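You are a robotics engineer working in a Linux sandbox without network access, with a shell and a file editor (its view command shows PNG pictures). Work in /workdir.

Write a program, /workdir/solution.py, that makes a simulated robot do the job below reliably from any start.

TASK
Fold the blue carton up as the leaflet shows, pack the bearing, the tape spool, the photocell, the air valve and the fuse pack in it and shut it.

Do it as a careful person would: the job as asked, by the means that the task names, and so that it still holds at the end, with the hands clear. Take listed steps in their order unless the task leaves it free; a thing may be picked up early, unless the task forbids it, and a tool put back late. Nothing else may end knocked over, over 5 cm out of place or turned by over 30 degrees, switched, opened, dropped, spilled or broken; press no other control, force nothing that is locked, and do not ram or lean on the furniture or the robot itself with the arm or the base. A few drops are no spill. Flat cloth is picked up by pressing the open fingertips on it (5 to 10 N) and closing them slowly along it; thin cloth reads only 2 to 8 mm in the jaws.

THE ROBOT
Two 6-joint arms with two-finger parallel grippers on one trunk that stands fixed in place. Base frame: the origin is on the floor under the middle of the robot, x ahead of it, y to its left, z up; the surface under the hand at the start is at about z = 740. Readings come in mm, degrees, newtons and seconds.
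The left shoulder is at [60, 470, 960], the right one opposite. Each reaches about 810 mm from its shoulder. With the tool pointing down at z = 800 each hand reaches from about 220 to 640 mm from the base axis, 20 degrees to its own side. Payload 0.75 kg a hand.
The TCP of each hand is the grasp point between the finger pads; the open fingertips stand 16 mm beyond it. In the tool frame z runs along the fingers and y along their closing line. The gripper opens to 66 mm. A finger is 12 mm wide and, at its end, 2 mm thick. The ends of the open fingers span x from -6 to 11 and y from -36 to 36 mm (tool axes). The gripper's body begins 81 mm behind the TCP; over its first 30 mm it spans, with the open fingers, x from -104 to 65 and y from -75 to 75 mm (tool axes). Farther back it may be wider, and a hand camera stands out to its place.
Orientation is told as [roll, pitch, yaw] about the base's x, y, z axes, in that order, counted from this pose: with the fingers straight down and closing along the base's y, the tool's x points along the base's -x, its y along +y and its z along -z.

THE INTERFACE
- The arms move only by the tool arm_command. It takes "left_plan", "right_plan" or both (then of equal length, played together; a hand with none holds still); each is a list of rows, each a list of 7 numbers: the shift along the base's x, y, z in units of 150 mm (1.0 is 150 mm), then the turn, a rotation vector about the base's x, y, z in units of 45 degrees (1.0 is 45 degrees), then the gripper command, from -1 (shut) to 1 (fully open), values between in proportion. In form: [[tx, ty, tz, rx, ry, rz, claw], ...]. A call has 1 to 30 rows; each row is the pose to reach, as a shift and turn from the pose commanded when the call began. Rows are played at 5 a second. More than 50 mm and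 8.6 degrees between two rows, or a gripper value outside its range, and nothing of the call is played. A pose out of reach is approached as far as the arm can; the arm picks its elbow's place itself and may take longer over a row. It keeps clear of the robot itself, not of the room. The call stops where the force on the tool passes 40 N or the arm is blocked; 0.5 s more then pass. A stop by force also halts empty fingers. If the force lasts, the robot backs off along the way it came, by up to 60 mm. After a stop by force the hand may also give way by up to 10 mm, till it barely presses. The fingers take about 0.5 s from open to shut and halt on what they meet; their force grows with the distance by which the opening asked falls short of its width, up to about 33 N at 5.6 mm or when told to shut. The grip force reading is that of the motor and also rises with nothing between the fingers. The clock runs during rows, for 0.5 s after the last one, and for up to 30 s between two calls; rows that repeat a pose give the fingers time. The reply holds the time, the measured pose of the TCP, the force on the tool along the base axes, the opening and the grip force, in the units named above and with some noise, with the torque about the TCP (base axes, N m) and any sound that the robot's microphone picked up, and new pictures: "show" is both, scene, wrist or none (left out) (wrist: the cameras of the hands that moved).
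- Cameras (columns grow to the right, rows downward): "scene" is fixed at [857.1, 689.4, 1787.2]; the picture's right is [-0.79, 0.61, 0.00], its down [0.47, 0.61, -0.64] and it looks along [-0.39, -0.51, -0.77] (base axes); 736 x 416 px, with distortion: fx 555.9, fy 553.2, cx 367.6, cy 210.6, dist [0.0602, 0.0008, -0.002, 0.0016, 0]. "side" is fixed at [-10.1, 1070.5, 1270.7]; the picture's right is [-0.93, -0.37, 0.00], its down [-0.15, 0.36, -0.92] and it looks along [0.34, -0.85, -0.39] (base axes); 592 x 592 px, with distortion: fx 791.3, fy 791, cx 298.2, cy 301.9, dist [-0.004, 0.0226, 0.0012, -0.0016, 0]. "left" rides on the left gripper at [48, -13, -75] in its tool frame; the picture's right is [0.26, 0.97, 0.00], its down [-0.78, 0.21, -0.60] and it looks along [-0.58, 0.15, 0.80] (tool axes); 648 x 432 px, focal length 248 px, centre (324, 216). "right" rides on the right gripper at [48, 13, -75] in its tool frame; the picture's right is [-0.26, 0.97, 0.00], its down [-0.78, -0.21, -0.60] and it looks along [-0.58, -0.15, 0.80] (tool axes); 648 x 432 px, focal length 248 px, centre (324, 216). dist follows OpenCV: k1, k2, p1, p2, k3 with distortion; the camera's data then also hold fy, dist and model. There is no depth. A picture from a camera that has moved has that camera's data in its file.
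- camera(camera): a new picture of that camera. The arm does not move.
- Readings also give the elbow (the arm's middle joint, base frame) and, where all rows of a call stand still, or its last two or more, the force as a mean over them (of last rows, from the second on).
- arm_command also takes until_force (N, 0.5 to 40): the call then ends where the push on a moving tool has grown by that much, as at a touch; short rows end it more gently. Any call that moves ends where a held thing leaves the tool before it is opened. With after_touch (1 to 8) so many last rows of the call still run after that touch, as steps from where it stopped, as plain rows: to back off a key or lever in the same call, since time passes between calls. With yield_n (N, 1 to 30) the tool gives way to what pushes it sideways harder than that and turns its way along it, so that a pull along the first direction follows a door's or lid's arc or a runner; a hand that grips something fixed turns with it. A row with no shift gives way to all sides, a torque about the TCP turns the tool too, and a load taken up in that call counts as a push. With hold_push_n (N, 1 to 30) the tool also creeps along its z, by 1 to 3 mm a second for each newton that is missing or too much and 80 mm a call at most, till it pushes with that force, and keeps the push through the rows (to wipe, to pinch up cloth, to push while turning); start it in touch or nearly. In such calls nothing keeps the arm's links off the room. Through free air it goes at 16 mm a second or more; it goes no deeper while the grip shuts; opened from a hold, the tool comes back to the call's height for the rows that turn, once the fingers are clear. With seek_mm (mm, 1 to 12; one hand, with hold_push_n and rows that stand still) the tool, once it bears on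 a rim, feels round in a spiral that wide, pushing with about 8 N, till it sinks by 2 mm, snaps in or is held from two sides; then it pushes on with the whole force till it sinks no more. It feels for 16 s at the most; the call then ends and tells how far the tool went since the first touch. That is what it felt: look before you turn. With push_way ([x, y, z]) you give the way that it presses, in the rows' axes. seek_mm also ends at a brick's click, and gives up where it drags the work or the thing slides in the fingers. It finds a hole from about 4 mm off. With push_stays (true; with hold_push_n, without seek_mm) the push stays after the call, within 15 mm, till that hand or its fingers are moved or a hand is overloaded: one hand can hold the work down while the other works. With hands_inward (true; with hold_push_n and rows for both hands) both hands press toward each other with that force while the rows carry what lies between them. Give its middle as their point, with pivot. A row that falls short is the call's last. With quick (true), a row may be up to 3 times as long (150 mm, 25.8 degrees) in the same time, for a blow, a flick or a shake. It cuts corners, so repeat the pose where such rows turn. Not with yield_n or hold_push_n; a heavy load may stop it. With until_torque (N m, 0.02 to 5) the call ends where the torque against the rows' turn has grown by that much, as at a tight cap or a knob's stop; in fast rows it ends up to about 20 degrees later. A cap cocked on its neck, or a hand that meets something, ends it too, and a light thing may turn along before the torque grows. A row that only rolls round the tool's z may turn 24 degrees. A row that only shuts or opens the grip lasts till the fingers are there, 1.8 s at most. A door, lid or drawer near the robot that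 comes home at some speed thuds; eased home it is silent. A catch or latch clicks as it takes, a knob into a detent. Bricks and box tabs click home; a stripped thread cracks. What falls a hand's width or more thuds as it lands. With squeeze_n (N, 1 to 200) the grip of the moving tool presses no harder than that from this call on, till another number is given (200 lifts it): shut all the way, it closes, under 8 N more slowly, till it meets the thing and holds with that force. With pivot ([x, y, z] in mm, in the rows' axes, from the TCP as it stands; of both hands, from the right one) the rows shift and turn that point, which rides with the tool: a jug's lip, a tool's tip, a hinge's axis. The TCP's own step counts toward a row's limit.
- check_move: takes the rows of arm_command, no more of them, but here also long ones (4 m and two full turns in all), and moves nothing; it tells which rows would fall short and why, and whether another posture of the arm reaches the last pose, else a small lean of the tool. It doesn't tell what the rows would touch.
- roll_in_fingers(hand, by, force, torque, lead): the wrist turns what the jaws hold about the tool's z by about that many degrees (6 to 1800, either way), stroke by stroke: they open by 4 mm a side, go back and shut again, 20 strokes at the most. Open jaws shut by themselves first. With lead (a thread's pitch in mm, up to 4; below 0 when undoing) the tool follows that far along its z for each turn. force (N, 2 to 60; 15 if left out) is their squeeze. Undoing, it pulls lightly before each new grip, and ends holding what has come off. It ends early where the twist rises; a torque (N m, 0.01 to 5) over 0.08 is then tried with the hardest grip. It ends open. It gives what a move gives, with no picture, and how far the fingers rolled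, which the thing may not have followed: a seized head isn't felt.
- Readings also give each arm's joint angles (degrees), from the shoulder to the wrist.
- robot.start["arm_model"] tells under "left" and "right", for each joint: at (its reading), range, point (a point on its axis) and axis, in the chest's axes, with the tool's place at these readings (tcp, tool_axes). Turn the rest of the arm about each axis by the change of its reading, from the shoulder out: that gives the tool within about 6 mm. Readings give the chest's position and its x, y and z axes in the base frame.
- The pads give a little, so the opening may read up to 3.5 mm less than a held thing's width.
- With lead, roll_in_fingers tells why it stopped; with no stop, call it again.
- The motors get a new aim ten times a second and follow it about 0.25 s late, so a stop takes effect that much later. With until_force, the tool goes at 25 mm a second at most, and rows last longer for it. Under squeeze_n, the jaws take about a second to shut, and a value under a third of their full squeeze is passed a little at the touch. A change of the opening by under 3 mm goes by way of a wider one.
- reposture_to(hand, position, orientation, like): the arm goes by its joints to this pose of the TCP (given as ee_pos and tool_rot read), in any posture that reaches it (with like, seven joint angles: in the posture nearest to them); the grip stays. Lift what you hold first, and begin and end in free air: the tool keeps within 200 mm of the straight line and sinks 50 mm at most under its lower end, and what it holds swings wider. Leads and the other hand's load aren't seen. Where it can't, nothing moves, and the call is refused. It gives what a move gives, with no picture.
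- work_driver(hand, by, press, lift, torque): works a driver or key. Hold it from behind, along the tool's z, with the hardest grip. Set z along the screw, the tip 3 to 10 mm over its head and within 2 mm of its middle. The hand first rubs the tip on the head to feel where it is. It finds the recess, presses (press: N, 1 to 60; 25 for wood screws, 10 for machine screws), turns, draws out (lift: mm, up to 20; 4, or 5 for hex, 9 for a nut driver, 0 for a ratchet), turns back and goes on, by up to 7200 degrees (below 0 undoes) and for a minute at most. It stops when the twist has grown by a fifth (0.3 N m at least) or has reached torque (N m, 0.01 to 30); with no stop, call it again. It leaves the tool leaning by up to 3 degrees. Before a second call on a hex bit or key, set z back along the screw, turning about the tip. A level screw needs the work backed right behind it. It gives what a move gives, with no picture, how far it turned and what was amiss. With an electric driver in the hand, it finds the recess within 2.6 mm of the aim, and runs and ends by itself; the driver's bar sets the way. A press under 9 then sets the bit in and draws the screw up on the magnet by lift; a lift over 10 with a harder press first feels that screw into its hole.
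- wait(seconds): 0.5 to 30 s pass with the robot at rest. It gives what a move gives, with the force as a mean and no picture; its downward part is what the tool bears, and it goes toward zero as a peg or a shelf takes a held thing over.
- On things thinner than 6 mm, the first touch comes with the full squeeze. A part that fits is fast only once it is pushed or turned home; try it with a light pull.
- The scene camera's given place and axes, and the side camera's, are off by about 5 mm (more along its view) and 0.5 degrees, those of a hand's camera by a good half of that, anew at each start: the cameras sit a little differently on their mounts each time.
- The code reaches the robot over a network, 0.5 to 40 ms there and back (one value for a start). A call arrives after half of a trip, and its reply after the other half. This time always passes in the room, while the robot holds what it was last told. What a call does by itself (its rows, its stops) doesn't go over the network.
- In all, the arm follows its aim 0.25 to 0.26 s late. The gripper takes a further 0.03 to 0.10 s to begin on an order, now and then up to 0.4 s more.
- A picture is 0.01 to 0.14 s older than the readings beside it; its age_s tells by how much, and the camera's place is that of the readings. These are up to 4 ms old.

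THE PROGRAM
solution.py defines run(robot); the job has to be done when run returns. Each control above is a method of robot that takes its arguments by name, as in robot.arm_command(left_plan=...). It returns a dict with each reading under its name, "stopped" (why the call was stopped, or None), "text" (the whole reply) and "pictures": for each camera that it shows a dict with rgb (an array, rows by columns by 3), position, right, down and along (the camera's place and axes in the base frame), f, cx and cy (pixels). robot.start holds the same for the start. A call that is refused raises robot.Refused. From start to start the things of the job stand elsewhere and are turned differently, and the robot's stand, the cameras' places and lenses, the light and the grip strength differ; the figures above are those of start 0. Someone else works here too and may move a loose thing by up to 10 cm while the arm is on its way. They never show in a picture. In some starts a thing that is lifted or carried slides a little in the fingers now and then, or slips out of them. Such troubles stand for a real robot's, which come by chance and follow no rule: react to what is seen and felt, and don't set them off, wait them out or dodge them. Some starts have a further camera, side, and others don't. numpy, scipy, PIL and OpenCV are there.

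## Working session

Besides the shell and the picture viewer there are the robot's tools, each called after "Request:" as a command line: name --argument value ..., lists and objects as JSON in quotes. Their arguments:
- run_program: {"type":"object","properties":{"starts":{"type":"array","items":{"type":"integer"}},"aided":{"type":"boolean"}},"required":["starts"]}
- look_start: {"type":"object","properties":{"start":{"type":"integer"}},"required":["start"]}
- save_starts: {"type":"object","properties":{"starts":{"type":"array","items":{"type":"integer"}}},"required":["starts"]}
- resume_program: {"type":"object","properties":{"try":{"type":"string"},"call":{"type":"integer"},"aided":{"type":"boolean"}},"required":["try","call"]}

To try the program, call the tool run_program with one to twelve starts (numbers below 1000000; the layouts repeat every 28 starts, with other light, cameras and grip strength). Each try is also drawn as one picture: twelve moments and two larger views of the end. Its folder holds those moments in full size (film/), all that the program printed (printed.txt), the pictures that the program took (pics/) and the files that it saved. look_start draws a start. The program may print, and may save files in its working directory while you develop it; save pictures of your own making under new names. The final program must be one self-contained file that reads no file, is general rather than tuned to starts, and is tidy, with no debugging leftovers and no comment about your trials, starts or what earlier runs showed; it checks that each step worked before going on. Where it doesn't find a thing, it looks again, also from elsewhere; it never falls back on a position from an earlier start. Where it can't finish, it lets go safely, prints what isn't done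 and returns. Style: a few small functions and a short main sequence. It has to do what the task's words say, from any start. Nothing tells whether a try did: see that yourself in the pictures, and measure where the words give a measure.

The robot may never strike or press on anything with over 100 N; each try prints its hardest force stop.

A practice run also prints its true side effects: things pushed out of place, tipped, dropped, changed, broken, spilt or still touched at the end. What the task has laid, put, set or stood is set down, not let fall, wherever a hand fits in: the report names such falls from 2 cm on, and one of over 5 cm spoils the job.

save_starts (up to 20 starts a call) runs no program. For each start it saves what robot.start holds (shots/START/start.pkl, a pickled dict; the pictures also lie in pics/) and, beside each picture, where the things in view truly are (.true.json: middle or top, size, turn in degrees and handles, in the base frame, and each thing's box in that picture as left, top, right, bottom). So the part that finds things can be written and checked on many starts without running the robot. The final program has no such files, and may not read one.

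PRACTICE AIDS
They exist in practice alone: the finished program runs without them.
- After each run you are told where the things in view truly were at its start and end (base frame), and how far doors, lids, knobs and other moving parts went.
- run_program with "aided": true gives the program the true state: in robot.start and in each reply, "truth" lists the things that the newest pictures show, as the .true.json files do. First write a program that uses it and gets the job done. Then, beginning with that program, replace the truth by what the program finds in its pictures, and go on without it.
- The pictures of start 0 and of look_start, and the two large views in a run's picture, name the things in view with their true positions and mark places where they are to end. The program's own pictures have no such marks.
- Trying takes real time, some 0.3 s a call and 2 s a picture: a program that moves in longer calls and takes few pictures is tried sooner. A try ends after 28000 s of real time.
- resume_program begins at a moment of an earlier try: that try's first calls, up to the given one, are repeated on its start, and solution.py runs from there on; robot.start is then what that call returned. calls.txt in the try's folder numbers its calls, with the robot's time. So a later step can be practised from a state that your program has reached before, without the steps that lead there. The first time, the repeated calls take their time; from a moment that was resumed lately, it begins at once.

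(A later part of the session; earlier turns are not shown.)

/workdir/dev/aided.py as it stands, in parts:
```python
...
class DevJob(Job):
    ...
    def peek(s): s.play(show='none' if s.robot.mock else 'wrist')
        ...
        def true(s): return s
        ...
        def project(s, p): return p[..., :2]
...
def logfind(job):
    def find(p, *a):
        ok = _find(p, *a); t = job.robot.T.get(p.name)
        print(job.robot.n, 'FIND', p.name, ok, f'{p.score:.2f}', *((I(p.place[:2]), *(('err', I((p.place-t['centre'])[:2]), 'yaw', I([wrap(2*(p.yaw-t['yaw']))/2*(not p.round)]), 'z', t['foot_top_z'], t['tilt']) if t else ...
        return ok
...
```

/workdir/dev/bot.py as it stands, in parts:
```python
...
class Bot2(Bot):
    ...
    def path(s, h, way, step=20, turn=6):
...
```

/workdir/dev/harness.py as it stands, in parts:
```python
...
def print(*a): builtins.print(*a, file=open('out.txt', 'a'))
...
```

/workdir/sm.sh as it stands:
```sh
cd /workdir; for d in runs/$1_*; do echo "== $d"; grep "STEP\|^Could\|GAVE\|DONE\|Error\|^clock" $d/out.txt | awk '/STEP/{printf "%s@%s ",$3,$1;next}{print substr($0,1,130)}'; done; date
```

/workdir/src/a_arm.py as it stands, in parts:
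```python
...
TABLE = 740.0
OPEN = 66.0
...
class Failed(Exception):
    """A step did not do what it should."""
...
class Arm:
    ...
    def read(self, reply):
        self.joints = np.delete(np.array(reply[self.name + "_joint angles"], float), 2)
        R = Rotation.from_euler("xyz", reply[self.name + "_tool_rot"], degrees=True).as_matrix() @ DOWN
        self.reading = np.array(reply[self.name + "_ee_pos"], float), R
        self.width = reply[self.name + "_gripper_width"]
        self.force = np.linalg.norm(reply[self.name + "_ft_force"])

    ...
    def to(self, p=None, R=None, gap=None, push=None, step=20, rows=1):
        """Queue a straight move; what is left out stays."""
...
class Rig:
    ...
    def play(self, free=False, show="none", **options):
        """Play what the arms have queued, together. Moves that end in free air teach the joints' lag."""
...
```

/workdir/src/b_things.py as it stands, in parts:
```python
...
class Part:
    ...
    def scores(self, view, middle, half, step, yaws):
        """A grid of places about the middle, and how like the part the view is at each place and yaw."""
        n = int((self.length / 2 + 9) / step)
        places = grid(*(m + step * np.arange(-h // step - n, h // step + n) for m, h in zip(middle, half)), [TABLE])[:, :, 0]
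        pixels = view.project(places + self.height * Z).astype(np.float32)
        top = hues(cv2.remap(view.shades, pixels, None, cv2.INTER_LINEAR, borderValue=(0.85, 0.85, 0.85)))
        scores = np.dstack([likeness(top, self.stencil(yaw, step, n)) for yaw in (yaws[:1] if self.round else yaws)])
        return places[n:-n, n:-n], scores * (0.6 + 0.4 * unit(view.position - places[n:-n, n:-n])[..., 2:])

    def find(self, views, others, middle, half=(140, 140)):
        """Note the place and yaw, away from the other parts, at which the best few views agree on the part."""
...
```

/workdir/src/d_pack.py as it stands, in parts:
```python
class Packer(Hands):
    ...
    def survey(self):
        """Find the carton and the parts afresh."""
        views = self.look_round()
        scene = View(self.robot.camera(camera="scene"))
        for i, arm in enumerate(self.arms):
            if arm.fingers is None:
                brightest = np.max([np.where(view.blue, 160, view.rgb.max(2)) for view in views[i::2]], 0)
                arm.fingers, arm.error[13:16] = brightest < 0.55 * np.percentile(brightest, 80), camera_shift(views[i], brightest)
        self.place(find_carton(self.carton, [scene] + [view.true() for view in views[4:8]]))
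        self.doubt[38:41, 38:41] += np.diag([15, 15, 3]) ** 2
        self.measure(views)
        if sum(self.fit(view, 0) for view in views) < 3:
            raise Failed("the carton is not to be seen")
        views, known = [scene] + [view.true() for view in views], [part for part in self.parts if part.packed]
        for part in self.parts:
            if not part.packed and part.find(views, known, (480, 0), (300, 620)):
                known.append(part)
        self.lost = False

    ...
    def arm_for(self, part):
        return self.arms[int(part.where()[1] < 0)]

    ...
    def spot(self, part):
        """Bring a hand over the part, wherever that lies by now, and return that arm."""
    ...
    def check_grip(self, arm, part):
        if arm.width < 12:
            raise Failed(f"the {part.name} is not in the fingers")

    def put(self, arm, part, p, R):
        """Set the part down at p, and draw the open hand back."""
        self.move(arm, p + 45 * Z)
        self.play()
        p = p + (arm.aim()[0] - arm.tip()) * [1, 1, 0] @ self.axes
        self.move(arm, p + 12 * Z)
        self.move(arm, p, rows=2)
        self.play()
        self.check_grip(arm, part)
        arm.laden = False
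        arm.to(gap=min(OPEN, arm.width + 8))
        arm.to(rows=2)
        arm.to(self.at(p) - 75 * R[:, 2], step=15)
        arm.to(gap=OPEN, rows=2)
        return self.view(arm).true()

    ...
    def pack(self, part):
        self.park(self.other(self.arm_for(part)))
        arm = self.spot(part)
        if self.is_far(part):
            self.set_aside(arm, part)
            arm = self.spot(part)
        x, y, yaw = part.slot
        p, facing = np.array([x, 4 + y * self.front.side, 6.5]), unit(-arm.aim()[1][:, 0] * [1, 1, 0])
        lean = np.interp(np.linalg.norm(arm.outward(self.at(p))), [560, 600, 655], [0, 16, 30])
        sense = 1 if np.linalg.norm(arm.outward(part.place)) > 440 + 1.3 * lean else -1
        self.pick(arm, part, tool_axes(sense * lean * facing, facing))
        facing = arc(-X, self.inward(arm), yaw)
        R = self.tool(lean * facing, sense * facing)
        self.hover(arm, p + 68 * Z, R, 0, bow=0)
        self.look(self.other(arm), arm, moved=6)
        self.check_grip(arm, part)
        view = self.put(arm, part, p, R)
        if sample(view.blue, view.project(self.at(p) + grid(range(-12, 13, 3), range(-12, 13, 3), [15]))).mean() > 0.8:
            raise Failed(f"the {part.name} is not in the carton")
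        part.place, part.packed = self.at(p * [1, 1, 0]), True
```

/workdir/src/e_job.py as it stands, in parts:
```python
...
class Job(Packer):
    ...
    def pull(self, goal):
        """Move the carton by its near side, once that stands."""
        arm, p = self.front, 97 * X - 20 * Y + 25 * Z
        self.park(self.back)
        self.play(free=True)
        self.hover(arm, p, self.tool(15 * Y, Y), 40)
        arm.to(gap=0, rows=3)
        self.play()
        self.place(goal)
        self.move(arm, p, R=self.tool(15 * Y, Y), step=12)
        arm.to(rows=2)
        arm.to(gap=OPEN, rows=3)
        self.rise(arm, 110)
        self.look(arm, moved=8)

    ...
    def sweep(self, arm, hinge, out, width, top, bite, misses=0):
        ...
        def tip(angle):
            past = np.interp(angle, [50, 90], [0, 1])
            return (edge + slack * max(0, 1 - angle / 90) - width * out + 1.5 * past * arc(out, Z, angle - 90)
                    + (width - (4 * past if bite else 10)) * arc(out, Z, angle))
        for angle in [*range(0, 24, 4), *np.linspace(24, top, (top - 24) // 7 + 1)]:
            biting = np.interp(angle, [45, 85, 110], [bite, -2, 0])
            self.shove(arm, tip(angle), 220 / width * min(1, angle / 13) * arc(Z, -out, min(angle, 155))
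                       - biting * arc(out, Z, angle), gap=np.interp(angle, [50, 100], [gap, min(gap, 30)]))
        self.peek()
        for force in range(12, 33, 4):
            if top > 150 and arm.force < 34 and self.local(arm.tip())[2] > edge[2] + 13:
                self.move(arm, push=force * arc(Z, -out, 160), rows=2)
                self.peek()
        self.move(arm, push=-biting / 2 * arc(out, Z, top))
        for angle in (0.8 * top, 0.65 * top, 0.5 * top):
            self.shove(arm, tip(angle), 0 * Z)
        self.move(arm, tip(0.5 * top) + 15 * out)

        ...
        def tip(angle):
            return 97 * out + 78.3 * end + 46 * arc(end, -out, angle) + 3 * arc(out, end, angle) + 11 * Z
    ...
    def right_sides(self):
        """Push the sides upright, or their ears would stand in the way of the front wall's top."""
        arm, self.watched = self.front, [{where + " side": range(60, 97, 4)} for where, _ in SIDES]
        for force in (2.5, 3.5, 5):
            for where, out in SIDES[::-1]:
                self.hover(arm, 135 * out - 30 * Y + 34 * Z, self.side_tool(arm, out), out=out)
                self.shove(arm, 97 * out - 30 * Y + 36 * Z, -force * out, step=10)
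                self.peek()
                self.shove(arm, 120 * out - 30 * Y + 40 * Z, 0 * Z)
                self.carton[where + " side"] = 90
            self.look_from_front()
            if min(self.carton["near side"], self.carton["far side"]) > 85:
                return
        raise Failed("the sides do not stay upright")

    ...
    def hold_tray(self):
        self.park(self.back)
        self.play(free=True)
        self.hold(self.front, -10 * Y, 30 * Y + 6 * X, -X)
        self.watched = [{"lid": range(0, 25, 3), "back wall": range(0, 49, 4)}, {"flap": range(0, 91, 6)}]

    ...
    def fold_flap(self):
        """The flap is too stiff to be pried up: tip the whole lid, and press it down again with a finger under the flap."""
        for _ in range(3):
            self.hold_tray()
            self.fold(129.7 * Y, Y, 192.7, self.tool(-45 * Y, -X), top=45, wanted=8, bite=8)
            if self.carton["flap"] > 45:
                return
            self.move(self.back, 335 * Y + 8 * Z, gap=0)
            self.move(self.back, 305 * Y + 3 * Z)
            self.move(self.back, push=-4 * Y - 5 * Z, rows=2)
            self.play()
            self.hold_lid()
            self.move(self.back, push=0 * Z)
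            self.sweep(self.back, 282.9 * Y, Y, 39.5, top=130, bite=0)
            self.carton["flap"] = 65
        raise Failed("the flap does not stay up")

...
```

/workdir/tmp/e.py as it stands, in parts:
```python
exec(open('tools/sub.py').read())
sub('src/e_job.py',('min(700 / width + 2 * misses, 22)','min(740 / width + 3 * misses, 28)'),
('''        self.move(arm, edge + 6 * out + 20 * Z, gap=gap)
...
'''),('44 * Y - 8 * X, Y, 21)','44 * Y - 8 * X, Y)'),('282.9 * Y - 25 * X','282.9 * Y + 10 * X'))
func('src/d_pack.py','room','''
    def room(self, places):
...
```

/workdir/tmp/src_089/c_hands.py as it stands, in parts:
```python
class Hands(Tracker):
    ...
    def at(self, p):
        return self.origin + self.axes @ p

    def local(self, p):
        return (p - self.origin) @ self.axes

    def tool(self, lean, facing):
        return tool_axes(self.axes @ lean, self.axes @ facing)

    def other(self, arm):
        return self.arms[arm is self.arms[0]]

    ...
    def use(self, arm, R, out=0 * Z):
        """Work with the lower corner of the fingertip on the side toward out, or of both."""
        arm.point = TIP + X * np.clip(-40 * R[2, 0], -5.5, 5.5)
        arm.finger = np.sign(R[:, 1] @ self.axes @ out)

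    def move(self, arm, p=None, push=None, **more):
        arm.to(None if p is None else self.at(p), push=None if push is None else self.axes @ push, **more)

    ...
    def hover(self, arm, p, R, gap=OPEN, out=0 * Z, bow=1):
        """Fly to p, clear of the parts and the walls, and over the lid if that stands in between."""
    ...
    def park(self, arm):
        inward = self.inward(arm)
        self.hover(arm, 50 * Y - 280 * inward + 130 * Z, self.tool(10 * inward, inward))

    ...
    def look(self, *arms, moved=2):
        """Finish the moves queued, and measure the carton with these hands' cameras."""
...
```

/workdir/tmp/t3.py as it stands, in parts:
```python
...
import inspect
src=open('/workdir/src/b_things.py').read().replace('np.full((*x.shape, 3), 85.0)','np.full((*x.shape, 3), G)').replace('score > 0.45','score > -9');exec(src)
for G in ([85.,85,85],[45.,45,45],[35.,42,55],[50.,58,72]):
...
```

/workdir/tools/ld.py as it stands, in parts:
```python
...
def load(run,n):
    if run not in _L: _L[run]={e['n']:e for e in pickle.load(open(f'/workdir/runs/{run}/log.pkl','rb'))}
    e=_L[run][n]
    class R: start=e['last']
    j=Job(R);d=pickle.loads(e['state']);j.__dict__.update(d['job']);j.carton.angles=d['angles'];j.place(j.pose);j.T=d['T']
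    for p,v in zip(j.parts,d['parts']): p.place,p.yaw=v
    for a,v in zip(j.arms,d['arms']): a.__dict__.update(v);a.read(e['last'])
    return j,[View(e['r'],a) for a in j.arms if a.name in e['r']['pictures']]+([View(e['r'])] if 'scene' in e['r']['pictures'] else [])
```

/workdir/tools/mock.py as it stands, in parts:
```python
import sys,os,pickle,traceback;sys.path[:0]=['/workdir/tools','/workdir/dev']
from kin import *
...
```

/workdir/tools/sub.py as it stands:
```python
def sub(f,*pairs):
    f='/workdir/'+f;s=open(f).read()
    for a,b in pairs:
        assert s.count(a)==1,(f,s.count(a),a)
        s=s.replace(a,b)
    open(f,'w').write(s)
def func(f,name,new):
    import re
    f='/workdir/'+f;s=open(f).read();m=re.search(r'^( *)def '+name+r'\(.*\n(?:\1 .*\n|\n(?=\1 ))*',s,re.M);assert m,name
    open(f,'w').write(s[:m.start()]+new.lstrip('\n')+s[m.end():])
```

View /workdir/tmp/m.png

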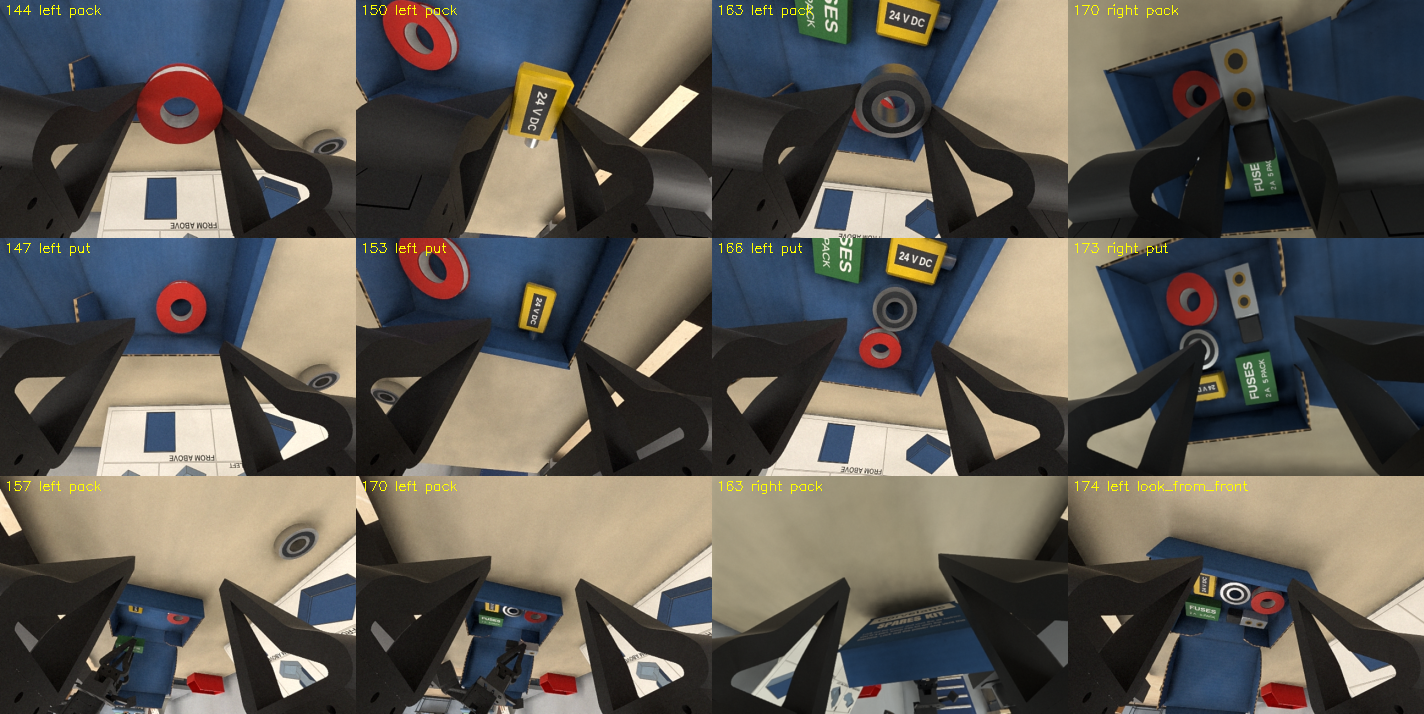

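```bash
cd /workdir && cat tools/ld.py && python3 - <<'E'
exec(open('tools/sub.py').read())
sub('src/b_things.py',("for m, h in zip(middle, half)), [TABLE])","for m, h in zip(middle, half)), middle[2:])"))
sub('src/d_pack.py',("(480, 0), (300, 620)","(480, 0, TABLE), (300, 620)"))
E
cat > tools/evtray.py <<'E'
import sys,glob,pickle;sys.path.insert(0,'/workdir/tools')
from ld import *
for run in sys.argv[1:]:
    L=pickle.load(open(f'/workdir/runs/{run}/log.pkl','rb'))
    for e in L[1:]:
        if e['tag'] not in('pack','put','look_from_front') or not e['r']['pictures'] or e['n']<125: continue
        j,views=load(run,e['n'],L);T={t['name']:t for t in e['r']['truth']}
        for v in views:
            o=[]
            for p in j.parts:
                t=T.get(p.name)
                if not t: continue
                c=np.r_[t['centre'][:2],t['foot_top_z'][0]];held=c[2]>760
                if abs(j.local(c)[:2]).max()>95 or (e['tag']=='pack' and not(held and v.arm.width<60)): continue
                px=v.true().project(c)
                if not(30<px[0]<620 and 30<px[1]<400): continue
                ok=p.find([v.true()],[],c,(30,30) if held else (140,140))
                o.append(f"{p.name[:4]} {p.score:.2f} "+(','.join(f'{x:.0f}' for x in (p.place-c)[:2]) if ok else '-'))
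            if o: print(e['n'],e['tag'][:4],v.arm.name[0],' | '.join(o))
E
```

```text
import pickle,glob,sys,numpy as np
exec(''.join(open(f).read() for f in sorted(glob.glob('/workdir/src/*.py'))))
np.set_printoptions(precision=2,suppress=True,linewidth=200)
_L={}
def load(run,n):
    if run not in _L: _L[run]={e['n']:e for e in pickle.load(open(f'/workdir/runs/{run}/log.pkl','rb'))}
    e=_L[run][n]
    class R: start=e['last']
    j=Job(R);d=pickle.loads(e['state']);j.__dict__.update(d['job']);j.carton.angles=d['angles'];j.place(j.pose);j.T=d['T']
    for p,v in zip(j.parts,d['parts']): p.place,p.yaw=v
    for a,v in zip(j.arms,d['arms']): a.__dict__.update(v);a.read(e['last'])
    return j,[View(e['r'],a) for a in j.arms if a.name in e['r']['pictures']]+([View(e['r'])] if 'scene' in e['r']['pictures'] else [])
```

```bash
cd /workdir && sed -i 's/p.place,p.yaw=v$/p.place,p.yaw=v[:2]/; s/    if run not in _L: _L\[run\]/    if run not in _L: _L.clear();_L[run]/' tools/ld.py && sed -i "s/,L);T=/);T=/; s/^    L=pickle.*/    import ld;load(run,136);L=list(ld._L[run].values())/" tools/evtray.py && python3 tools/evtray.py 091_start93 089_start104 085_start60 085_start63
```

```text
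144 pack l tape 0.86 3,-3
147 put l tape 0.94 2,-2
150 pack l phot 0.60 3,-12
153 put l tape 0.85 1,-3 | phot 0.84 2,-11
157 pack r fuse 0.52 5,-2
160 put r phot 0.76 5,-11 | fuse 0.78 4,-3
163 pack l bear 0.04 -
166 put l tape 0.89 3,-2 | phot 0.81 3,-8 | bear 0.21 -
170 pack r air  -0.28 -
173 put r tape 0.90 4,-3 | phot 0.54 6,-13 | fuse 0.75 5,-4 | bear 0.32 - | air  0.29 -
174 look l tape 0.79 3,0 | phot 0.28 - | fuse 0.42 - | bear 0.29 - | air  0.28 -
174 look r tape 0.05 - | phot 0.03 - | fuse 0.12 - | bear 0.20 - | air  0.28 -
143 pack l tape 0.90 0,2
146 put l tape 0.95 -1,3
150 pack l phot 0.57 -1,9
153 put l tape 0.84 -1,3 | phot 0.83 -1,9
156 pack r fuse 0.52 -1,2
159 put r phot 0.61 0,7 | fuse 0.78 0,2
163 pack l bear -0.23 -
166 put l tape 0.64 -1,1 | phot 0.81 0,8 | fuse 0.50 1,4 | bear 0.66 -2,1
169 pack r air  -0.23 -
172 put r tape 0.87 -1,2 | phot 0.58 1,7 | fuse 0.66 3,0 | bear 0.18 - | air  0.24 -
173 look l tape 0.08 - | phot 0.04 - | fuse 0.09 - | bear 0.12 - | air  0.22 -
173 look r tape 0.77 -2,0 | phot 0.52 -1,3 | fuse 0.40 - | bear 0.54 -2,2 | air  0.34 -
152 pack l tape 0.81 1,3
155 put l tape 0.90 2,4
158 pack l phot 0.71 2,-6
161 put l tape 0.84 1,4 | phot 0.84 2,-4
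165 pack r fuse 0.50 2,2
143 pack l tape 0.87 0,0
146 put l tape 0.93 -1,0
149 pack l phot 0.67 -1,-10
152 put l tape 0.89 -2,-1 | phot 0.84 -1,-8
155 pack r fuse 0.52 -2,-1
158 put r tape 0.59 0,-1 | phot 0.82 0,-6 | fuse 0.73 -3,-3
161 pack l bear 0.19 -
164 put l phot 0.66 0,-7 | fuse 0.49 0,1 | bear 0.21 -
168 pack r air  -0.16 -
```

```bash
cd /workdir && python3 - <<'E'
exec(open('tools/sub.py').read())
J='src/e_job.py';P='src/d_pack.py'
sub(J,("""            self.hold_tray()
        for _ in range(4):
            self.park(arm)""","""            self.hold_tray()
        del self.watched[1:]
        for _ in range(4):
            self.park(arm)"""))
func(J,'look_from_front','')
s=open(J).read().replace('\n\n\n    def','\n\n    def');open(J,'w').write(s)
open('src/c_hands.py','a').write('''
    def look_from_front(self, moved=2):
        self.hover(self.front, -120 * Y + 90 * Z, self.tool(8 * Y, Y))
        self.look(self.front, moved=moved)
''')
func(P,'pick','''
    def lower(self, arm, p):
        """Bring the fingertips down to p, unless the hand comes to rest on something."""
        arm.to(p + 7 * Z, step=10)
        self.play()
        free = arm.tip()[2] < p[2] + 12
        arm.to(p if free else arm.tip())
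        arm.to()
        return free

    def pick(self, arm, part, R):
        gap = min(OPEN, part.width + 18)
        low = 3.5 + abs(R[2, 1]) * gap / 2
        self.use(arm, R)
        arm.to(part.place + (low + 24) * Z, R, gap)
        if not self.lower(arm, part.place + low * Z):
            raise Failed(f"the fingers do not get down beside the {part.name}")
        arm.to(gap=0, rows=3)
        self.play()
        arm.laden = True
        self.check_grip(arm, part)
        return low
''')
sub(P,("""        self.move(arm, p + 12 * Z)
        self.move(arm, p, rows=2)
        self.play()
        self.check_grip(arm, part)
        arm.laden = False
""","""        self.move(arm, p + 24 * Z)
        self.lower(arm, self.at(p))
        arm.laden = False
"""),
("""        self.park(self.other(self.arm_for(part)))
        arm = self.spot(part)
""","""        self.park(self.back)
        self.play(free=True)
        self.look_from_front(moved=4)
        self.park(self.other(self.arm_for(part)))
        arm = self.spot(part)
"""),
("""        self.look(self.other(arm), arm, moved=6)
""","""        self.peek()
"""))
E
S=9 sh mk.sh all | grep -v limit
```

```text
ok 191 calls 535 s
```

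Request:
run_program --starts '[135,113,114,117,124,137]' --aided true

```text
start 135: the program ran to its end; ended at 123 s after 36 calls; force stops 0; side effects: none; picture: runs/092_start135/film.png
truly, at the start (base frame, mm): blue carton middle [477.0, -56.0, 741.0], turned -175.0 degrees; bearing middle [450.0, 419.0, 749.0], turned 63.0 degrees; blue carton inside top [478.0, -57.0, 743.0], turned -175.0 degrees; tape spool middle [703.0, 199.0, 749.0], turned -156.0 degrees; photocell middle [653.0, 113.0, 749.0], turned 179.0 degrees; air valve middle [540.0, -524.0, 750.0], turned 96.0 degrees; fuse pack middle [385.0, -483.0, 749.0], turned 37.0 degrees; blue carton right back ear middle [367.0, -171.0, 741.0], turned to 0.0 degrees (shut 90.0, open 0.0); blue carton right side middle [357.0, -67.0, 741.0], turned to 0.0 degrees (shut 90.0, open 0.0); blue carton right lid wing middle [386.0, -274.0, 741.0], turned to 0.0 degrees (shut 90.0, open 0.0); blue carton back wall middle [487.0, -161.0, 741.0], turned to -0.0 degrees (shut 90.0, open 0.0); blue carton right front ear middle [348.0, 40.0, 741.0], turned to -0.0 degrees (shut 90.0, open 0.0); blue carton lid middle [496.0, -261.0, 741.0], turned to 0.0 degrees (shut 90.0, open 0.0); blue carton front wall middle [468.0, 50.0, 741.0], turned to -0.0 degrees (shut 90.0, open 0.0); blue carton wall top middle [465.0, 77.0, 741.0], turned to -0.0 degrees (shut 90.0, open 0.0); blue carton lid flap middle [505.0, -357.0, 741.0], turned to 0.0 degrees (shut 90.0, open 0.0)
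truly, at the end (base frame, mm): blue carton middle [477.0, -56.0, 741.0], turned -175.0 degrees; bearing middle [450.0, 419.0, 749.0], turned 63.0 degrees; blue carton inside top [478.0, -57.0, 743.0], turned -175.0 degrees; tape spool middle [494.0, 270.0, 749.0], turned 147.0 degrees; photocell middle [385.0, 285.0, 749.0], turned 124.0 degrees; air valve middle [540.0, -524.0, 750.0], turned 96.0 degrees; fuse pack middle [385.0, -483.0, 749.0], turned 37.0 degrees; blue carton right front ear middle [348.0, 40.0, 741.0], turned to -0.0 degrees (shut 90.0, open 0.0); blue carton left back ear middle [607.0, -149.0, 741.0], turned to 0.0 degrees (shut 90.0, open 0.0); blue carton left lid wing middle [606.0, -254.0, 741.0], turned to 0.0 degrees (shut 90.0, open 0.0); blue carton wall top middle [465.0, 77.0, 741.0], turned to -0.0 degrees (shut 90.0, open 0.0); blue carton inner wall middle [463.0, 104.0, 741.0], turned to 0.0 degrees (shut 90.0, open 0.0); blue carton front wall middle [468.0, 50.0, 741.0], turned to -0.0 degrees (shut 90.0, open 0.0); blue carton back wall middle [487.0, -161.0, 741.0], turned to -0.0 degrees (shut 90.0, open 0.0); blue carton lid middle [496.0, -261.0, 741.0], turned to 0.0 degrees (shut 90.0, open 0.0); blue carton right side middle [357.0, -67.0, 741.0], turned to 0.0 degrees (shut 90.0, open 0.0)
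truly, parts that move: blue carton right back ear turns from 90 (shut) to 0 (open) degrees: 0 at the start, 0 to 0 on the way, 0 at the end; blue carton right side turns from 90 (shut) to 0 (open) degrees: 0 at the start, 0 to 0 on the way, 0 at the end; blue carton right lid wing turns from 90 (shut) to 0 (open) degrees: 0 at the start, 0 to 0 on the way, 0 at the end; blue carton back wall turns from 90 (shut) to 0 (open) degrees: -0 at the start, -0 to -0 on the way, -0 at the end; blue carton right front ear turns from 90 (shut) to 0 (open) degrees: -0 at the start, -0 to -0 on the way, -0 at the end; blue carton lid turns from 90 (shut) to 0 (open) degrees: 0 at the start, 0 to 0 on the way, 0 at the end; blue carton front wall turns from 90 (shut) to 0 (open) degrees: -0 at the start, -0 to -0 on the way, -0 at the end; blue carton wall top turns from 90 (shut) to 0 (open) degrees: -0 at the start, -0 to -0 on the way, -0 at the end

start 113: the program ran to its end; ended at 627 s after 200 calls; force stops 0; side effects: none; picture: runs/092_start113/film.png
truly, at the start (base frame, mm): blue carton middle [382.0, -70.0, 741.0], turned -166.0 degrees; bearing middle [323.0, 228.0, 749.0], turned 43.0 degrees; blue carton inside top [383.0, -72.0, 743.0], turned -166.0 degrees; tape spool middle [611.0, 108.0, 749.0], turned 43.0 degrees; photocell middle [422.0, 236.0, 749.0], turned 140.0 degrees; air valve middle [491.0, -444.0, 750.0], turned -60.0 degrees; fuse pack middle [595.0, -356.0, 749.0], turned -17.0 degrees; blue carton inner wall middle [343.0, 85.0, 741.0], turned to 0.0 degrees (shut 90.0, open 0.0); blue carton wall top middle [350.0, 59.0, 741.0], turned to -0.0 degrees (shut 90.0, open 0.0); blue carton front wall middle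 [356.0, 32.0, 741.0], turned to -0.0 degrees (shut 90.0, open 0.0); blue carton right lid wing middle [326.0, -300.0, 741.0], turned to 0.0 degrees (shut 90.0, open 0.0); blue carton right back ear middle [291.0, -202.0, 741.0], turned to 0.0 degrees (shut 90.0, open 0.0); blue carton lid middle [433.0, -270.0, 741.0], turned to 0.0 degrees (shut 90.0, open 0.0); blue carton back wall middle [408.0, -173.0, 741.0], turned to -0.0 degrees (shut 90.0, open 0.0); blue carton left front ear middle [473.0, 64.0, 741.0], turned to -0.0 degrees (shut 90.0, open 0.0); blue carton right front ear middle [239.0, 4.0, 741.0], turned to -0.0 degrees (shut 90.0, open 0.0)
truly, at the end (base frame, mm): blue carton middle [402.0, 79.0, 741.0], turned -177.0 degrees; bearing middle [394.0, 103.0, 752.0], turned -121.0 degrees; blue carton inside top [402.0, 78.0, 743.0], turned -177.0 degrees; tape spool middle [460.0, 100.0, 752.0], turned 16.0 degrees; photocell middle [348.0, 109.0, 752.0], turned -84.0 degrees; air valve middle [443.0, 41.0, 753.0], turned -178.0 degrees; fuse pack middle [362.0, 41.0, 752.0], turned 2.0 degrees; blue carton wall top middle [398.0, 158.0, 789.0], turned to 93.6 degrees (shut 90.0, open 0.0); blue carton front wall middle [398.0, 161.0, 766.0], turned to 89.4 degrees (shut 90.0, open 0.0); blue carton inner wall middle [398.0, 154.0, 765.0], turned to 85.6 degrees (shut 90.0, open 0.0); blue carton lid flap middle [399.0, 149.0, 763.0], turned to 84.7 degrees (shut 90.0, open 0.0); blue carton right front ear middle [332.0, 154.0, 765.0], turned to 89.6 degrees (shut 90.0, open 0.0); blue carton left front ear middle [466.0, 161.0, 766.0], turned to 89.6 degrees (shut 90.0, open 0.0); blue carton lid middle [402.0, 72.0, 786.0], turned to 94.9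 degrees (shut 90.0, open 0.0); blue carton right side middle [306.0, 75.0, 766.0], turned to 91.1 degrees (shut 90.0, open 0.0); blue carton right lid wing middle [311.0, 70.0, 768.0], turned to 90.9 degrees (shut 90.0, open 0.0)
truly, parts that move: blue carton inner wall turns from 90 (shut) to 0 (open) degrees: 0 at the start, 0 to 110.4 on the way, 85.6 at the end; blue carton wall top turns from 90 (shut) to 0 (open) degrees: -0 at the start, -0.1 to 94.8 on the way, 93.6 at the end; blue carton front wall turns from 90 (shut) to 0 (open) degrees: -0 at the start, -0 to 90.4 on the way, 89.4 at the end; blue carton right lid wing turns from 90 (shut) to 0 (open) degrees: 0 at the start, 0 to 172 on the way, 90.9 at the end; blue carton right back ear turns from 90 (shut) to 0 (open) degrees: 0 at the start, -78.9 to 172 on the way, 89.5 at the end; blue carton lid turns from 90 (shut) to 0 (open) degrees: 0 at the start, -0.2 to 95 on the way, 94.9 at the end; blue carton back wall turns from 90 (shut) to 0 (open) degrees: -0 at the start, -2.3 to 90.5 on the way, 87.5 at the end; blue carton left front ear turns from 90 (shut) to 0 (open) degrees: -0 at the start, -74.7 to 166.1 on the way, 89.6 at the end

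start 114: the program ran to its end; ended at 649 s after 203 calls; force stops 0; side effects: none; picture: runs/092_start114/film.png
truly, at the start (base frame, mm): blue carton middle [472.0, -19.0, 741.0], turned 176.0 degrees; bearing middle [397.0, 380.0, 749.0], turned 101.0 degrees; blue carton inside top [472.0, -21.0, 743.0], turned 176.0 degrees; tape spool middle [360.0, 251.0, 749.0], turned -11.0 degrees; photocell middle [446.0, 300.0, 749.0], turned 140.0 degrees; air valve middle [291.0, -270.0, 750.0], turned 82.0 degrees; fuse pack middle [600.0, -373.0, 749.0], turned -105.0 degrees; blue carton right front ear middle [359.0, 97.0, 741.0], turned to -0.0 degrees (shut 90.0, open 0.0); blue carton inner wall middle [483.0, 141.0, 741.0], turned to 0.0 degrees (shut 90.0, open 0.0); blue carton wall top middle [481.0, 114.0, 741.0], turned to -0.0 degrees (shut 90.0, open 0.0); blue carton front wall middle [479.0, 87.0, 741.0], turned to -0.0 degrees (shut 90.0, open 0.0); blue carton right back ear middle [344.0, -115.0, 741.0], turned to 0.0 degrees (shut 90.0, open 0.0); blue carton right lid wing middle [347.0, -220.0, 741.0], turned to 0.0 degrees (shut 90.0, open 0.0); blue carton right side middle [351.0, -10.0, 741.0], turned to 0.0 degrees (shut 90.0, open 0.0); blue carton back wall middle [464.0, -124.0, 741.0], turned to -0.0 degrees (shut 90.0, open 0.0); blue carton lid middle [457.0, -225.0, 741.0], turned to 0.0 degrees (shut 90.0, open 0.0)
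truly, at the end (base frame, mm): blue carton middle [399.0, 87.0, 741.0], turned -178.0 degrees; bearing middle [395.0, 112.0, 752.0], turned -66.0 degrees; blue carton inside top [399.0, 86.0, 743.0], turned -178.0 degrees; tape spool middle [453.0, 107.0, 752.0], turned -168.0 degrees; photocell middle [345.0, 118.0, 752.0], turned -83.0 degrees; air valve middle [438.0, 50.0, 753.0], turned -177.0 degrees; fuse pack middle [361.0, 50.0, 752.0], turned -179.0 degrees; blue carton wall top middle [396.0, 166.0, 790.0], turned to 84.0 degrees (shut 90.0, open 0.0); blue carton front wall middle [396.0, 169.0, 766.0], turned to 89.4 degrees (shut 90.0, open 0.0); blue carton inner wall middle [396.0, 162.0, 767.0], turned to 95.1 degrees (shut 90.0, open 0.0); blue carton lid flap middle [396.0, 157.0, 763.0], turned to 84.8 degrees (shut 90.0, open 0.0); blue carton right front ear middle [329.0, 163.0, 765.0], turned to 89.6 degrees (shut 90.0, open 0.0); blue carton left front ear middle [463.0, 168.0, 766.0], turned to 89.6 degrees (shut 90.0, open 0.0); blue carton lid middle [399.0, 80.0, 786.0], turned to 94.9 degrees (shut 90.0, open 0.0); blue carton right side middle [303.0, 83.0, 766.0], turned to 90.9 degrees (shut 90.0, open 0.0); blue carton right lid wing middle [307.0, 79.0, 768.0], turned to 89.5 degrees (shut 90.0, open 0.0)
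truly, parts that move: blue carton right front ear turns from 90 (shut) to 0 (open) degrees: -0 at the start, -78.5 to 169.8 on the way, 89.6 at the end; blue carton inner wall turns from 90 (shut) to 0 (open) degrees: 0 at the start, 0 to 121.4 on the way, 95.1 at the end; blue carton wall top turns from 90 (shut) to 0 (open) degrees: -0 at the start, -0.2 to 87.4 on the way, 84 at the end; blue carton front wall turns from 90 (shut) to 0 (open) degrees: -0 at the start, -0.1 to 90.6 on the way, 89.4 at the end; blue carton right back ear turns from 90 (shut) to 0 (open) degrees: 0 at the start, -78.5 to 172 on the way, 90 at the end; blue carton right lid wing turns from 90 (shut) to 0 (open) degrees: 0 at the start, 0 to 172 on the way, 89.5 at the end; blue carton right side turns from 90 (shut) to 0 (open) degrees: 0 at the start, 0 to 161 on the way, 90.9 at the end; blue carton back wall turns from 90 (shut) to 0 (open) degrees: -0 at the start, -2.3 to 90.5 on the way, 87.5 at the end

start 117: the program ran to its end; ended at 797 s after 250 calls; force stops 2, the hardest at 40 N; side effects: none; picture: runs/092_start117/film.png
truly, at the start (base frame, mm): blue carton middle [385.0, 78.0, 741.0], turned 147.0 degrees; bearing middle [342.0, 374.0, 749.0], turned -149.0 degrees; blue carton inside top [384.0, 77.0, 743.0], turned 147.0 degrees; tape spool middle [549.0, 392.0, 749.0], turned 70.0 degrees; photocell middle [337.0, 493.0, 749.0], turned 39.0 degrees; air valve middle [487.0, -238.0, 750.0], turned 108.0 degrees; fuse pack middle [607.0, -320.0, 749.0], turned 77.0 degrees; blue carton back wall middle [327.0, -10.0, 741.0], turned to -0.0 degrees (shut 90.0, open 0.0); blue carton lid middle [272.0, -94.0, 741.0], turned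 to 0.0 degrees (shut 90.0, open 0.0); blue carton right back ear middle [227.0, 56.0, 741.0], turned to 0.0 degrees (shut 90.0, open 0.0); blue carton right lid wing middle [178.0, -36.0, 741.0], turned to 0.0 degrees (shut 90.0, open 0.0); blue carton left back ear middle [428.0, -76.0, 741.0], turned to 0.0 degrees (shut 90.0, open 0.0); blue carton left lid wing middle [363.0, -157.0, 741.0], turned to 0.0 degrees (shut 90.0, open 0.0); blue carton lid flap middle [219.0, -175.0, 741.0], turned to 0.0 degrees (shut 90.0, open 0.0); blue carton right side middle [284.0, 144.0, 741.0], turned to 0.0 degrees (shut 90.0, open 0.0); blue carton left side middle [486.0, 12.0, 741.0], turned to 0.0 degrees (shut 90.0, open 0.0)
truly, at the end (base frame, mm): blue carton middle [417.0, 79.0, 741.0], turned 175.0 degrees; bearing middle [414.0, 104.0, 752.0], turned 43.0 degrees; blue carton inside top [416.0, 77.0, 743.0], turned 175.0 degrees; tape spool middle [475.0, 92.0, 752.0], turned 58.0 degrees; photocell middle [369.0, 117.0, 752.0], turned 83.0 degrees; air valve middle [453.0, 33.0, 753.0], turned -5.0 degrees; fuse pack middle [373.0, 48.0, 752.0], turned -6.0 degrees; blue carton wall top middle [424.0, 157.0, 789.0], turned to 93.5 degrees (shut 90.0, open 0.0); blue carton front wall middle [424.0, 160.0, 766.0], turned to 89.4 degrees (shut 90.0, open 0.0); blue carton inner wall middle [424.0, 153.0, 765.0], turned to 85.6 degrees (shut 90.0, open 0.0); blue carton lid flap middle [423.0, 149.0, 763.0], turned to 84.7 degrees (shut 90.0, open 0.0); blue carton right front ear middle [357.0, 163.0, 765.0], turned to 89.6 degrees (shut 90.0, open 0.0); blue carton left front ear middle [491.0, 150.0, 766.0], turned to 89.6 degrees (shut 90.0, open 0.0);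 blue carton lid middle [416.0, 72.0, 786.0], turned to 94.9 degrees (shut 90.0, open 0.0); blue carton right side middle [321.0, 88.0, 766.0], turned to 90.8 degrees (shut 90.0, open 0.0); blue carton right lid wing middle [324.0, 83.0, 768.0], turned to 89.2 degrees (shut 90.0, open 0.0)
truly, parts that move: blue carton back wall turns from 90 (shut) to 0 (open) degrees: -0 at the start, -2.3 to 90.5 on the way, 87.5 at the end; blue carton lid turns from 90 (shut) to 0 (open) degrees: 0 at the start, -0.2 to 95 on the way, 94.9 at the end; blue carton right back ear turns from 90 (shut) to 0 (open) degrees: 0 at the start, -78.6 to 172 on the way, 89.5 at the end; blue carton right lid wing turns from 90 (shut) to 0 (open) degrees: 0 at the start, 0 to 172 on the way, 89.2 at the end; blue carton left back ear turns from 90 (shut) to 0 (open) degrees: 0 at the start, -67.8 to 168.7 on the way, 89.5 at the end; blue carton left lid wing turns from 90 (shut) to 0 (open) degrees: 0 at the start, 0 to 172 on the way, 89 at the end; blue carton lid flap turns from 90 (shut) to 0 (open) degrees: 0 at the start, 0 to 131.9 on the way, 84.7 at the end; blue carton right side turns from 90 (shut) to 0 (open) degrees: 0 at the start, 0 to 161 on the way, 90.8 at the end

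start 124: the program ran to its end; ended at 663 s after 207 calls; force stops 0; side effects: none; picture: runs/092_start124/film.png
truly, at the start (base frame, mm): blue carton middle [407.0, 11.0, 741.0], turned -162.0 degrees; bearing middle [335.0, 276.0, 749.0], turned -167.0 degrees; blue carton inside top [408.0, 9.0, 743.0], turned -162.0 degrees; tape spool middle [584.0, 220.0, 749.0], turned -113.0 degrees; photocell middle [422.0, 342.0, 749.0], turned 141.0 degrees; air valve middle [397.0, -412.0, 750.0], turned 75.0 degrees; fuse pack middle [319.0, -324.0, 749.0], turned -107.0 degrees; blue carton wall top middle [365.0, 137.0, 741.0], turned to -0.0 degrees (shut 90.0, open 0.0); blue carton front wall middle [374.0, 111.0, 741.0], turned to -0.0 degrees (shut 90.0, open 0.0); blue carton inner wall middle [357.0, 162.0, 741.0], turned to 0.0 degrees (shut 90.0, open 0.0); blue carton right front ear middle [259.0, 75.0, 741.0], turned to -0.0 degrees (shut 90.0, open 0.0); blue carton right back ear middle [326.0, -127.0, 741.0], turned to 0.0 degrees (shut 90.0, open 0.0); blue carton right side middle [293.0, -27.0, 741.0], turned to 0.0 degrees (shut 90.0, open 0.0); blue carton left front ear middle [488.0, 151.0, 741.0], turned to -0.0 degrees (shut 90.0, open 0.0); blue carton back wall middle [441.0, -90.0, 741.0], turned to -0.0 degrees (shut 90.0, open 0.0); blue carton right lid wing middle [368.0, -223.0, 741.0], turned to 0.0 degrees (shut 90.0, open 0.0)
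truly, at the end (base frame, mm): blue carton middle [396.0, 81.0, 741.0], turned -175.0 degrees; bearing middle [391.0, 104.0, 752.0], turned 51.0 degrees; blue carton inside top [396.0, 79.0, 743.0], turned -175.0 degrees; tape spool middle [451.0, 104.0, 752.0], turned 54.0 degrees; photocell middle [341.0, 107.0, 752.0], turned -82.0 degrees; air valve middle [433.0, 43.0, 753.0], turned -176.0 degrees; fuse pack middle [349.0, 44.0, 752.0], turned 4.0 degrees; blue carton wall top middle [389.0, 159.0, 789.0], turned to 94.3 degrees (shut 90.0, open 0.0); blue carton front wall middle [389.0, 162.0, 766.0], turned to 89.4 degrees (shut 90.0, open 0.0); blue carton inner wall middle [390.0, 155.0, 765.0], turned to 84.8 degrees (shut 90.0, open 0.0); blue carton lid flap middle [390.0, 151.0, 763.0], turned to 84.8 degrees (shut 90.0, open 0.0); blue carton right front ear middle [323.0, 153.0, 765.0], turned to 89.6 degrees (shut 90.0, open 0.0); blue carton left front ear middle [456.0, 164.0, 766.0], turned to 89.6 degrees (shut 90.0, open 0.0); blue carton lid middle [396.0, 74.0, 786.0], turned to 94.9 degrees (shut 90.0, open 0.0); blue carton right side middle [300.0, 73.0, 766.0], turned to 90.7 degrees (shut 90.0, open 0.0); blue carton right lid wing middle [304.0, 68.0, 768.0], turned to 89.5 degrees (shut 90.0, open 0.0)
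truly, parts that move: blue carton wall top turns from 90 (shut) to 0 (open) degrees: -0 at the start, -0 to 94.9 on the way, 94.3 at the end; blue carton front wall turns from 90 (shut) to 0 (open) degrees: -0 at the start, -0 to 90.5 on the way, 89.4 at the end; blue carton inner wall turns from 90 (shut) to 0 (open) degrees: 0 at the start, 0 to 101 on the way, 84.8 at the end; blue carton right front ear turns from 90 (shut) to 0 (open) degrees: -0 at the start, -78.9 to 169.6 on the way, 89.6 at the end; blue carton right back ear turns from 90 (shut) to 0 (open) degrees: 0 at the start, -78.9 to 172 on the way, 89.5 at the end; blue carton right side turns from 90 (shut) to 0 (open) degrees: 0 at the start, 0 to 161.5 on the way, 90.7 at the end; blue carton left front ear turns from 90 (shut) to 0 (open) degrees: -0 at the start, -76.2 to 166.3 on the way, 89.6 at the end; blue carton back wall turns from 90 (shut) to 0 (open) degrees: -0 at the start, -2.4 to 90.5 on the way, 87.5 at the end

start 137: the program ran to its end; ended at 644 s after 203 calls; force stops 0; side effects: none; picture: runs/092_start137/film.png
truly, at the start (base frame, mm): blue carton middle [382.0, -17.0, 741.0], turned -169.0 degrees; bearing middle [273.0, 243.0, 749.0], turned 19.0 degrees; blue carton inside top [382.0, -19.0, 743.0], turned -169.0 degrees; tape spool middle [342.0, 379.0, 749.0], turned -180.0 degrees; photocell middle [604.0, 255.0, 749.0], turned -156.0 degrees; air valve middle [552.0, -391.0, 750.0], turned -36.0 degrees; fuse pack middle [295.0, -384.0, 749.0], turned 106.0 degrees; blue carton back wall middle [401.0, -121.0, 741.0], turned to -0.0 degrees (shut 90.0, open 0.0); blue carton right back ear middle [283.0, -143.0, 741.0], turned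 to 0.0 degrees (shut 90.0, open 0.0); blue carton right side middle [263.0, -39.0, 741.0], turned to 0.0 degrees (shut 90.0, open 0.0); blue carton lid middle [420.0, -220.0, 741.0], turned to 0.0 degrees (shut 90.0, open 0.0); blue carton right lid wing middle [312.0, -243.0, 741.0], turned to 0.0 degrees (shut 90.0, open 0.0); blue carton wall top middle [357.0, 114.0, 741.0], turned to -0.0 degrees (shut 90.0, open 0.0); blue carton inner wall middle [352.0, 140.0, 741.0], turned to 0.0 degrees (shut 90.0, open 0.0); blue carton front wall middle [362.0, 87.0, 741.0], turned to -0.0 degrees (shut 90.0, open 0.0); blue carton right front ear middle [243.0, 66.0, 741.0], turned to -0.0 degrees (shut 90.0, open 0.0)
truly, at the end (base frame, mm): blue carton middle [399.0, 72.0, 741.0], turned -176.0 degrees; bearing middle [393.0, 95.0, 752.0], turned -111.0 degrees; blue carton inside top [399.0, 70.0, 743.0], turned -176.0 degrees; tape spool middle [453.0, 95.0, 752.0], turned 5.0 degrees; photocell middle [345.0, 107.0, 752.0], turned 94.0 degrees; air valve middle [441.0, 35.0, 753.0], turned 4.0 degrees; fuse pack middle [358.0, 34.0, 752.0], turned -177.0 degrees; blue carton wall top middle [393.0, 150.0, 789.0], turned to 93.2 degrees (shut 90.0, open 0.0); blue carton front wall middle [392.0, 153.0, 766.0], turned to 89.4 degrees (shut 90.0, open 0.0); blue carton inner wall middle [393.0, 146.0, 766.0], turned to 85.9 degrees (shut 90.0, open 0.0); blue carton lid flap middle [393.0, 142.0, 763.0], turned to 84.8 degrees (shut 90.0, open 0.0); blue carton right front ear middle [326.0, 145.0, 765.0], turned to 89.6 degrees (shut 90.0, open 0.0); blue carton left front ear middle [460.0, 155.0, 766.0], turned to 89.6 degrees (shut 90.0, open 0.0); blue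 carton lid middle [399.0, 65.0, 786.0], turned to 94.9 degrees (shut 90.0, open 0.0); blue carton right side middle [303.0, 64.0, 766.0], turned to 90.7 degrees (shut 90.0, open 0.0); blue carton right lid wing middle [307.0, 60.0, 768.0], turned to 89.8 degrees (shut 90.0, open 0.0)
truly, parts that move: blue carton back wall turns from 90 (shut) to 0 (open) degrees: -0 at the start, -2.4 to 90.6 on the way, 87.5 at the end; blue carton right back ear turns from 90 (shut) to 0 (open) degrees: 0 at the start, -78.8 to 172 on the way, 89.5 at the end; blue carton right side turns from 90 (shut) to 0 (open) degrees: 0 at the start, 0 to 161.2 on the way, 90.7 at the end; blue carton lid turns from 90 (shut) to 0 (open) degrees: 0 at the start, -0.2 to 95 on the way, 94.9 at the end; blue carton right lid wing turns from 90 (shut) to 0 (open) degrees: 0 at the start, 0 to 172 on the way, 89.8 at the end; blue carton wall top turns from 90 (shut) to 0 (open) degrees: -0 at the start, -0.1 to 94.1 on the way, 93.2 at the end; blue carton inner wall turns from 90 (shut) to 0 (open) degrees: 0 at the start, -0.1 to 111 on the way, 85.9 at the end; blue carton front wall turns from 90 (shut) to 0 (open) degrees: -0 at the start, -0.1 to 90.4 on the way, 89.4 at the end
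```

```bash
cd /workdir && sh sm.sh 092; grep -H '!!' runs/092*/out.txt | grep -v click | cut -c10-170
```

```text
== runs/092_start113
0@0 1@26 2@30 3@63 4@69 5@78 6@95 7@98 8@118 9@135 10@140 11@149 12@158 13@167 14@176 15@186 DONE
clock 626.8
== runs/092_start114
0@0 1@14 2@18 3@51 4@57 5@66 6@88 7@99 8@119 9@136 10@141 11@150 12@159 13@169 14@178 15@188 DONE
clock 648.7
== runs/092_start117
0@0 1@14 2@18 Could not fold the sides up: stopped in row 7 (left hand): the force on the tool passed its limit at 40 N (the readings are from a
3@78 4@86 5@96 6@121 7@124 8@148 Could not fold the lid's flap: stopped in row 3 (right hand): the force on the tool passed its limit at 40 N (the readings are fro
9@184 10@189 11@198 12@207 13@216 14@225 15@235 DONE
clock 797.4
== runs/092_start124
0@0 1@20 2@24 3@57 4@63 5@72 6@89 7@92 8@124 9@141 10@146 11@155 12@164 13@174 14@183 15@193 DONE
clock 662.6
== runs/092_start135
0@0 1@22 Could not bring the blank within reach: beyond a joint's range
Could not bring the blank within reach: beyond a joint's range
GAVE UP
clock 122.9
== runs/092_start137
0@0 1@14 2@18 3@51 4@57 5@66 6@83 7@86 8@122 9@139 10@144 11@153 12@162 13@171 14@180 15@189 DONE
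clock 643.9
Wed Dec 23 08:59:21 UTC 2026
start114/out.txt:81    !! stopped in row 15 (left hand): the held thing left the tool; the commanded pose is now the measured one
start117/out.txt:50    !! stopped in row 7 (left hand): the force on the tool passed its limit at 40 N (the readings are from after the stop); the commanded pose
start117/out.txt:161    !! stopped in row 3 (right hand): the force on the tool passed its limit at 40 N (the readings are from after the stop); the commanded po
```

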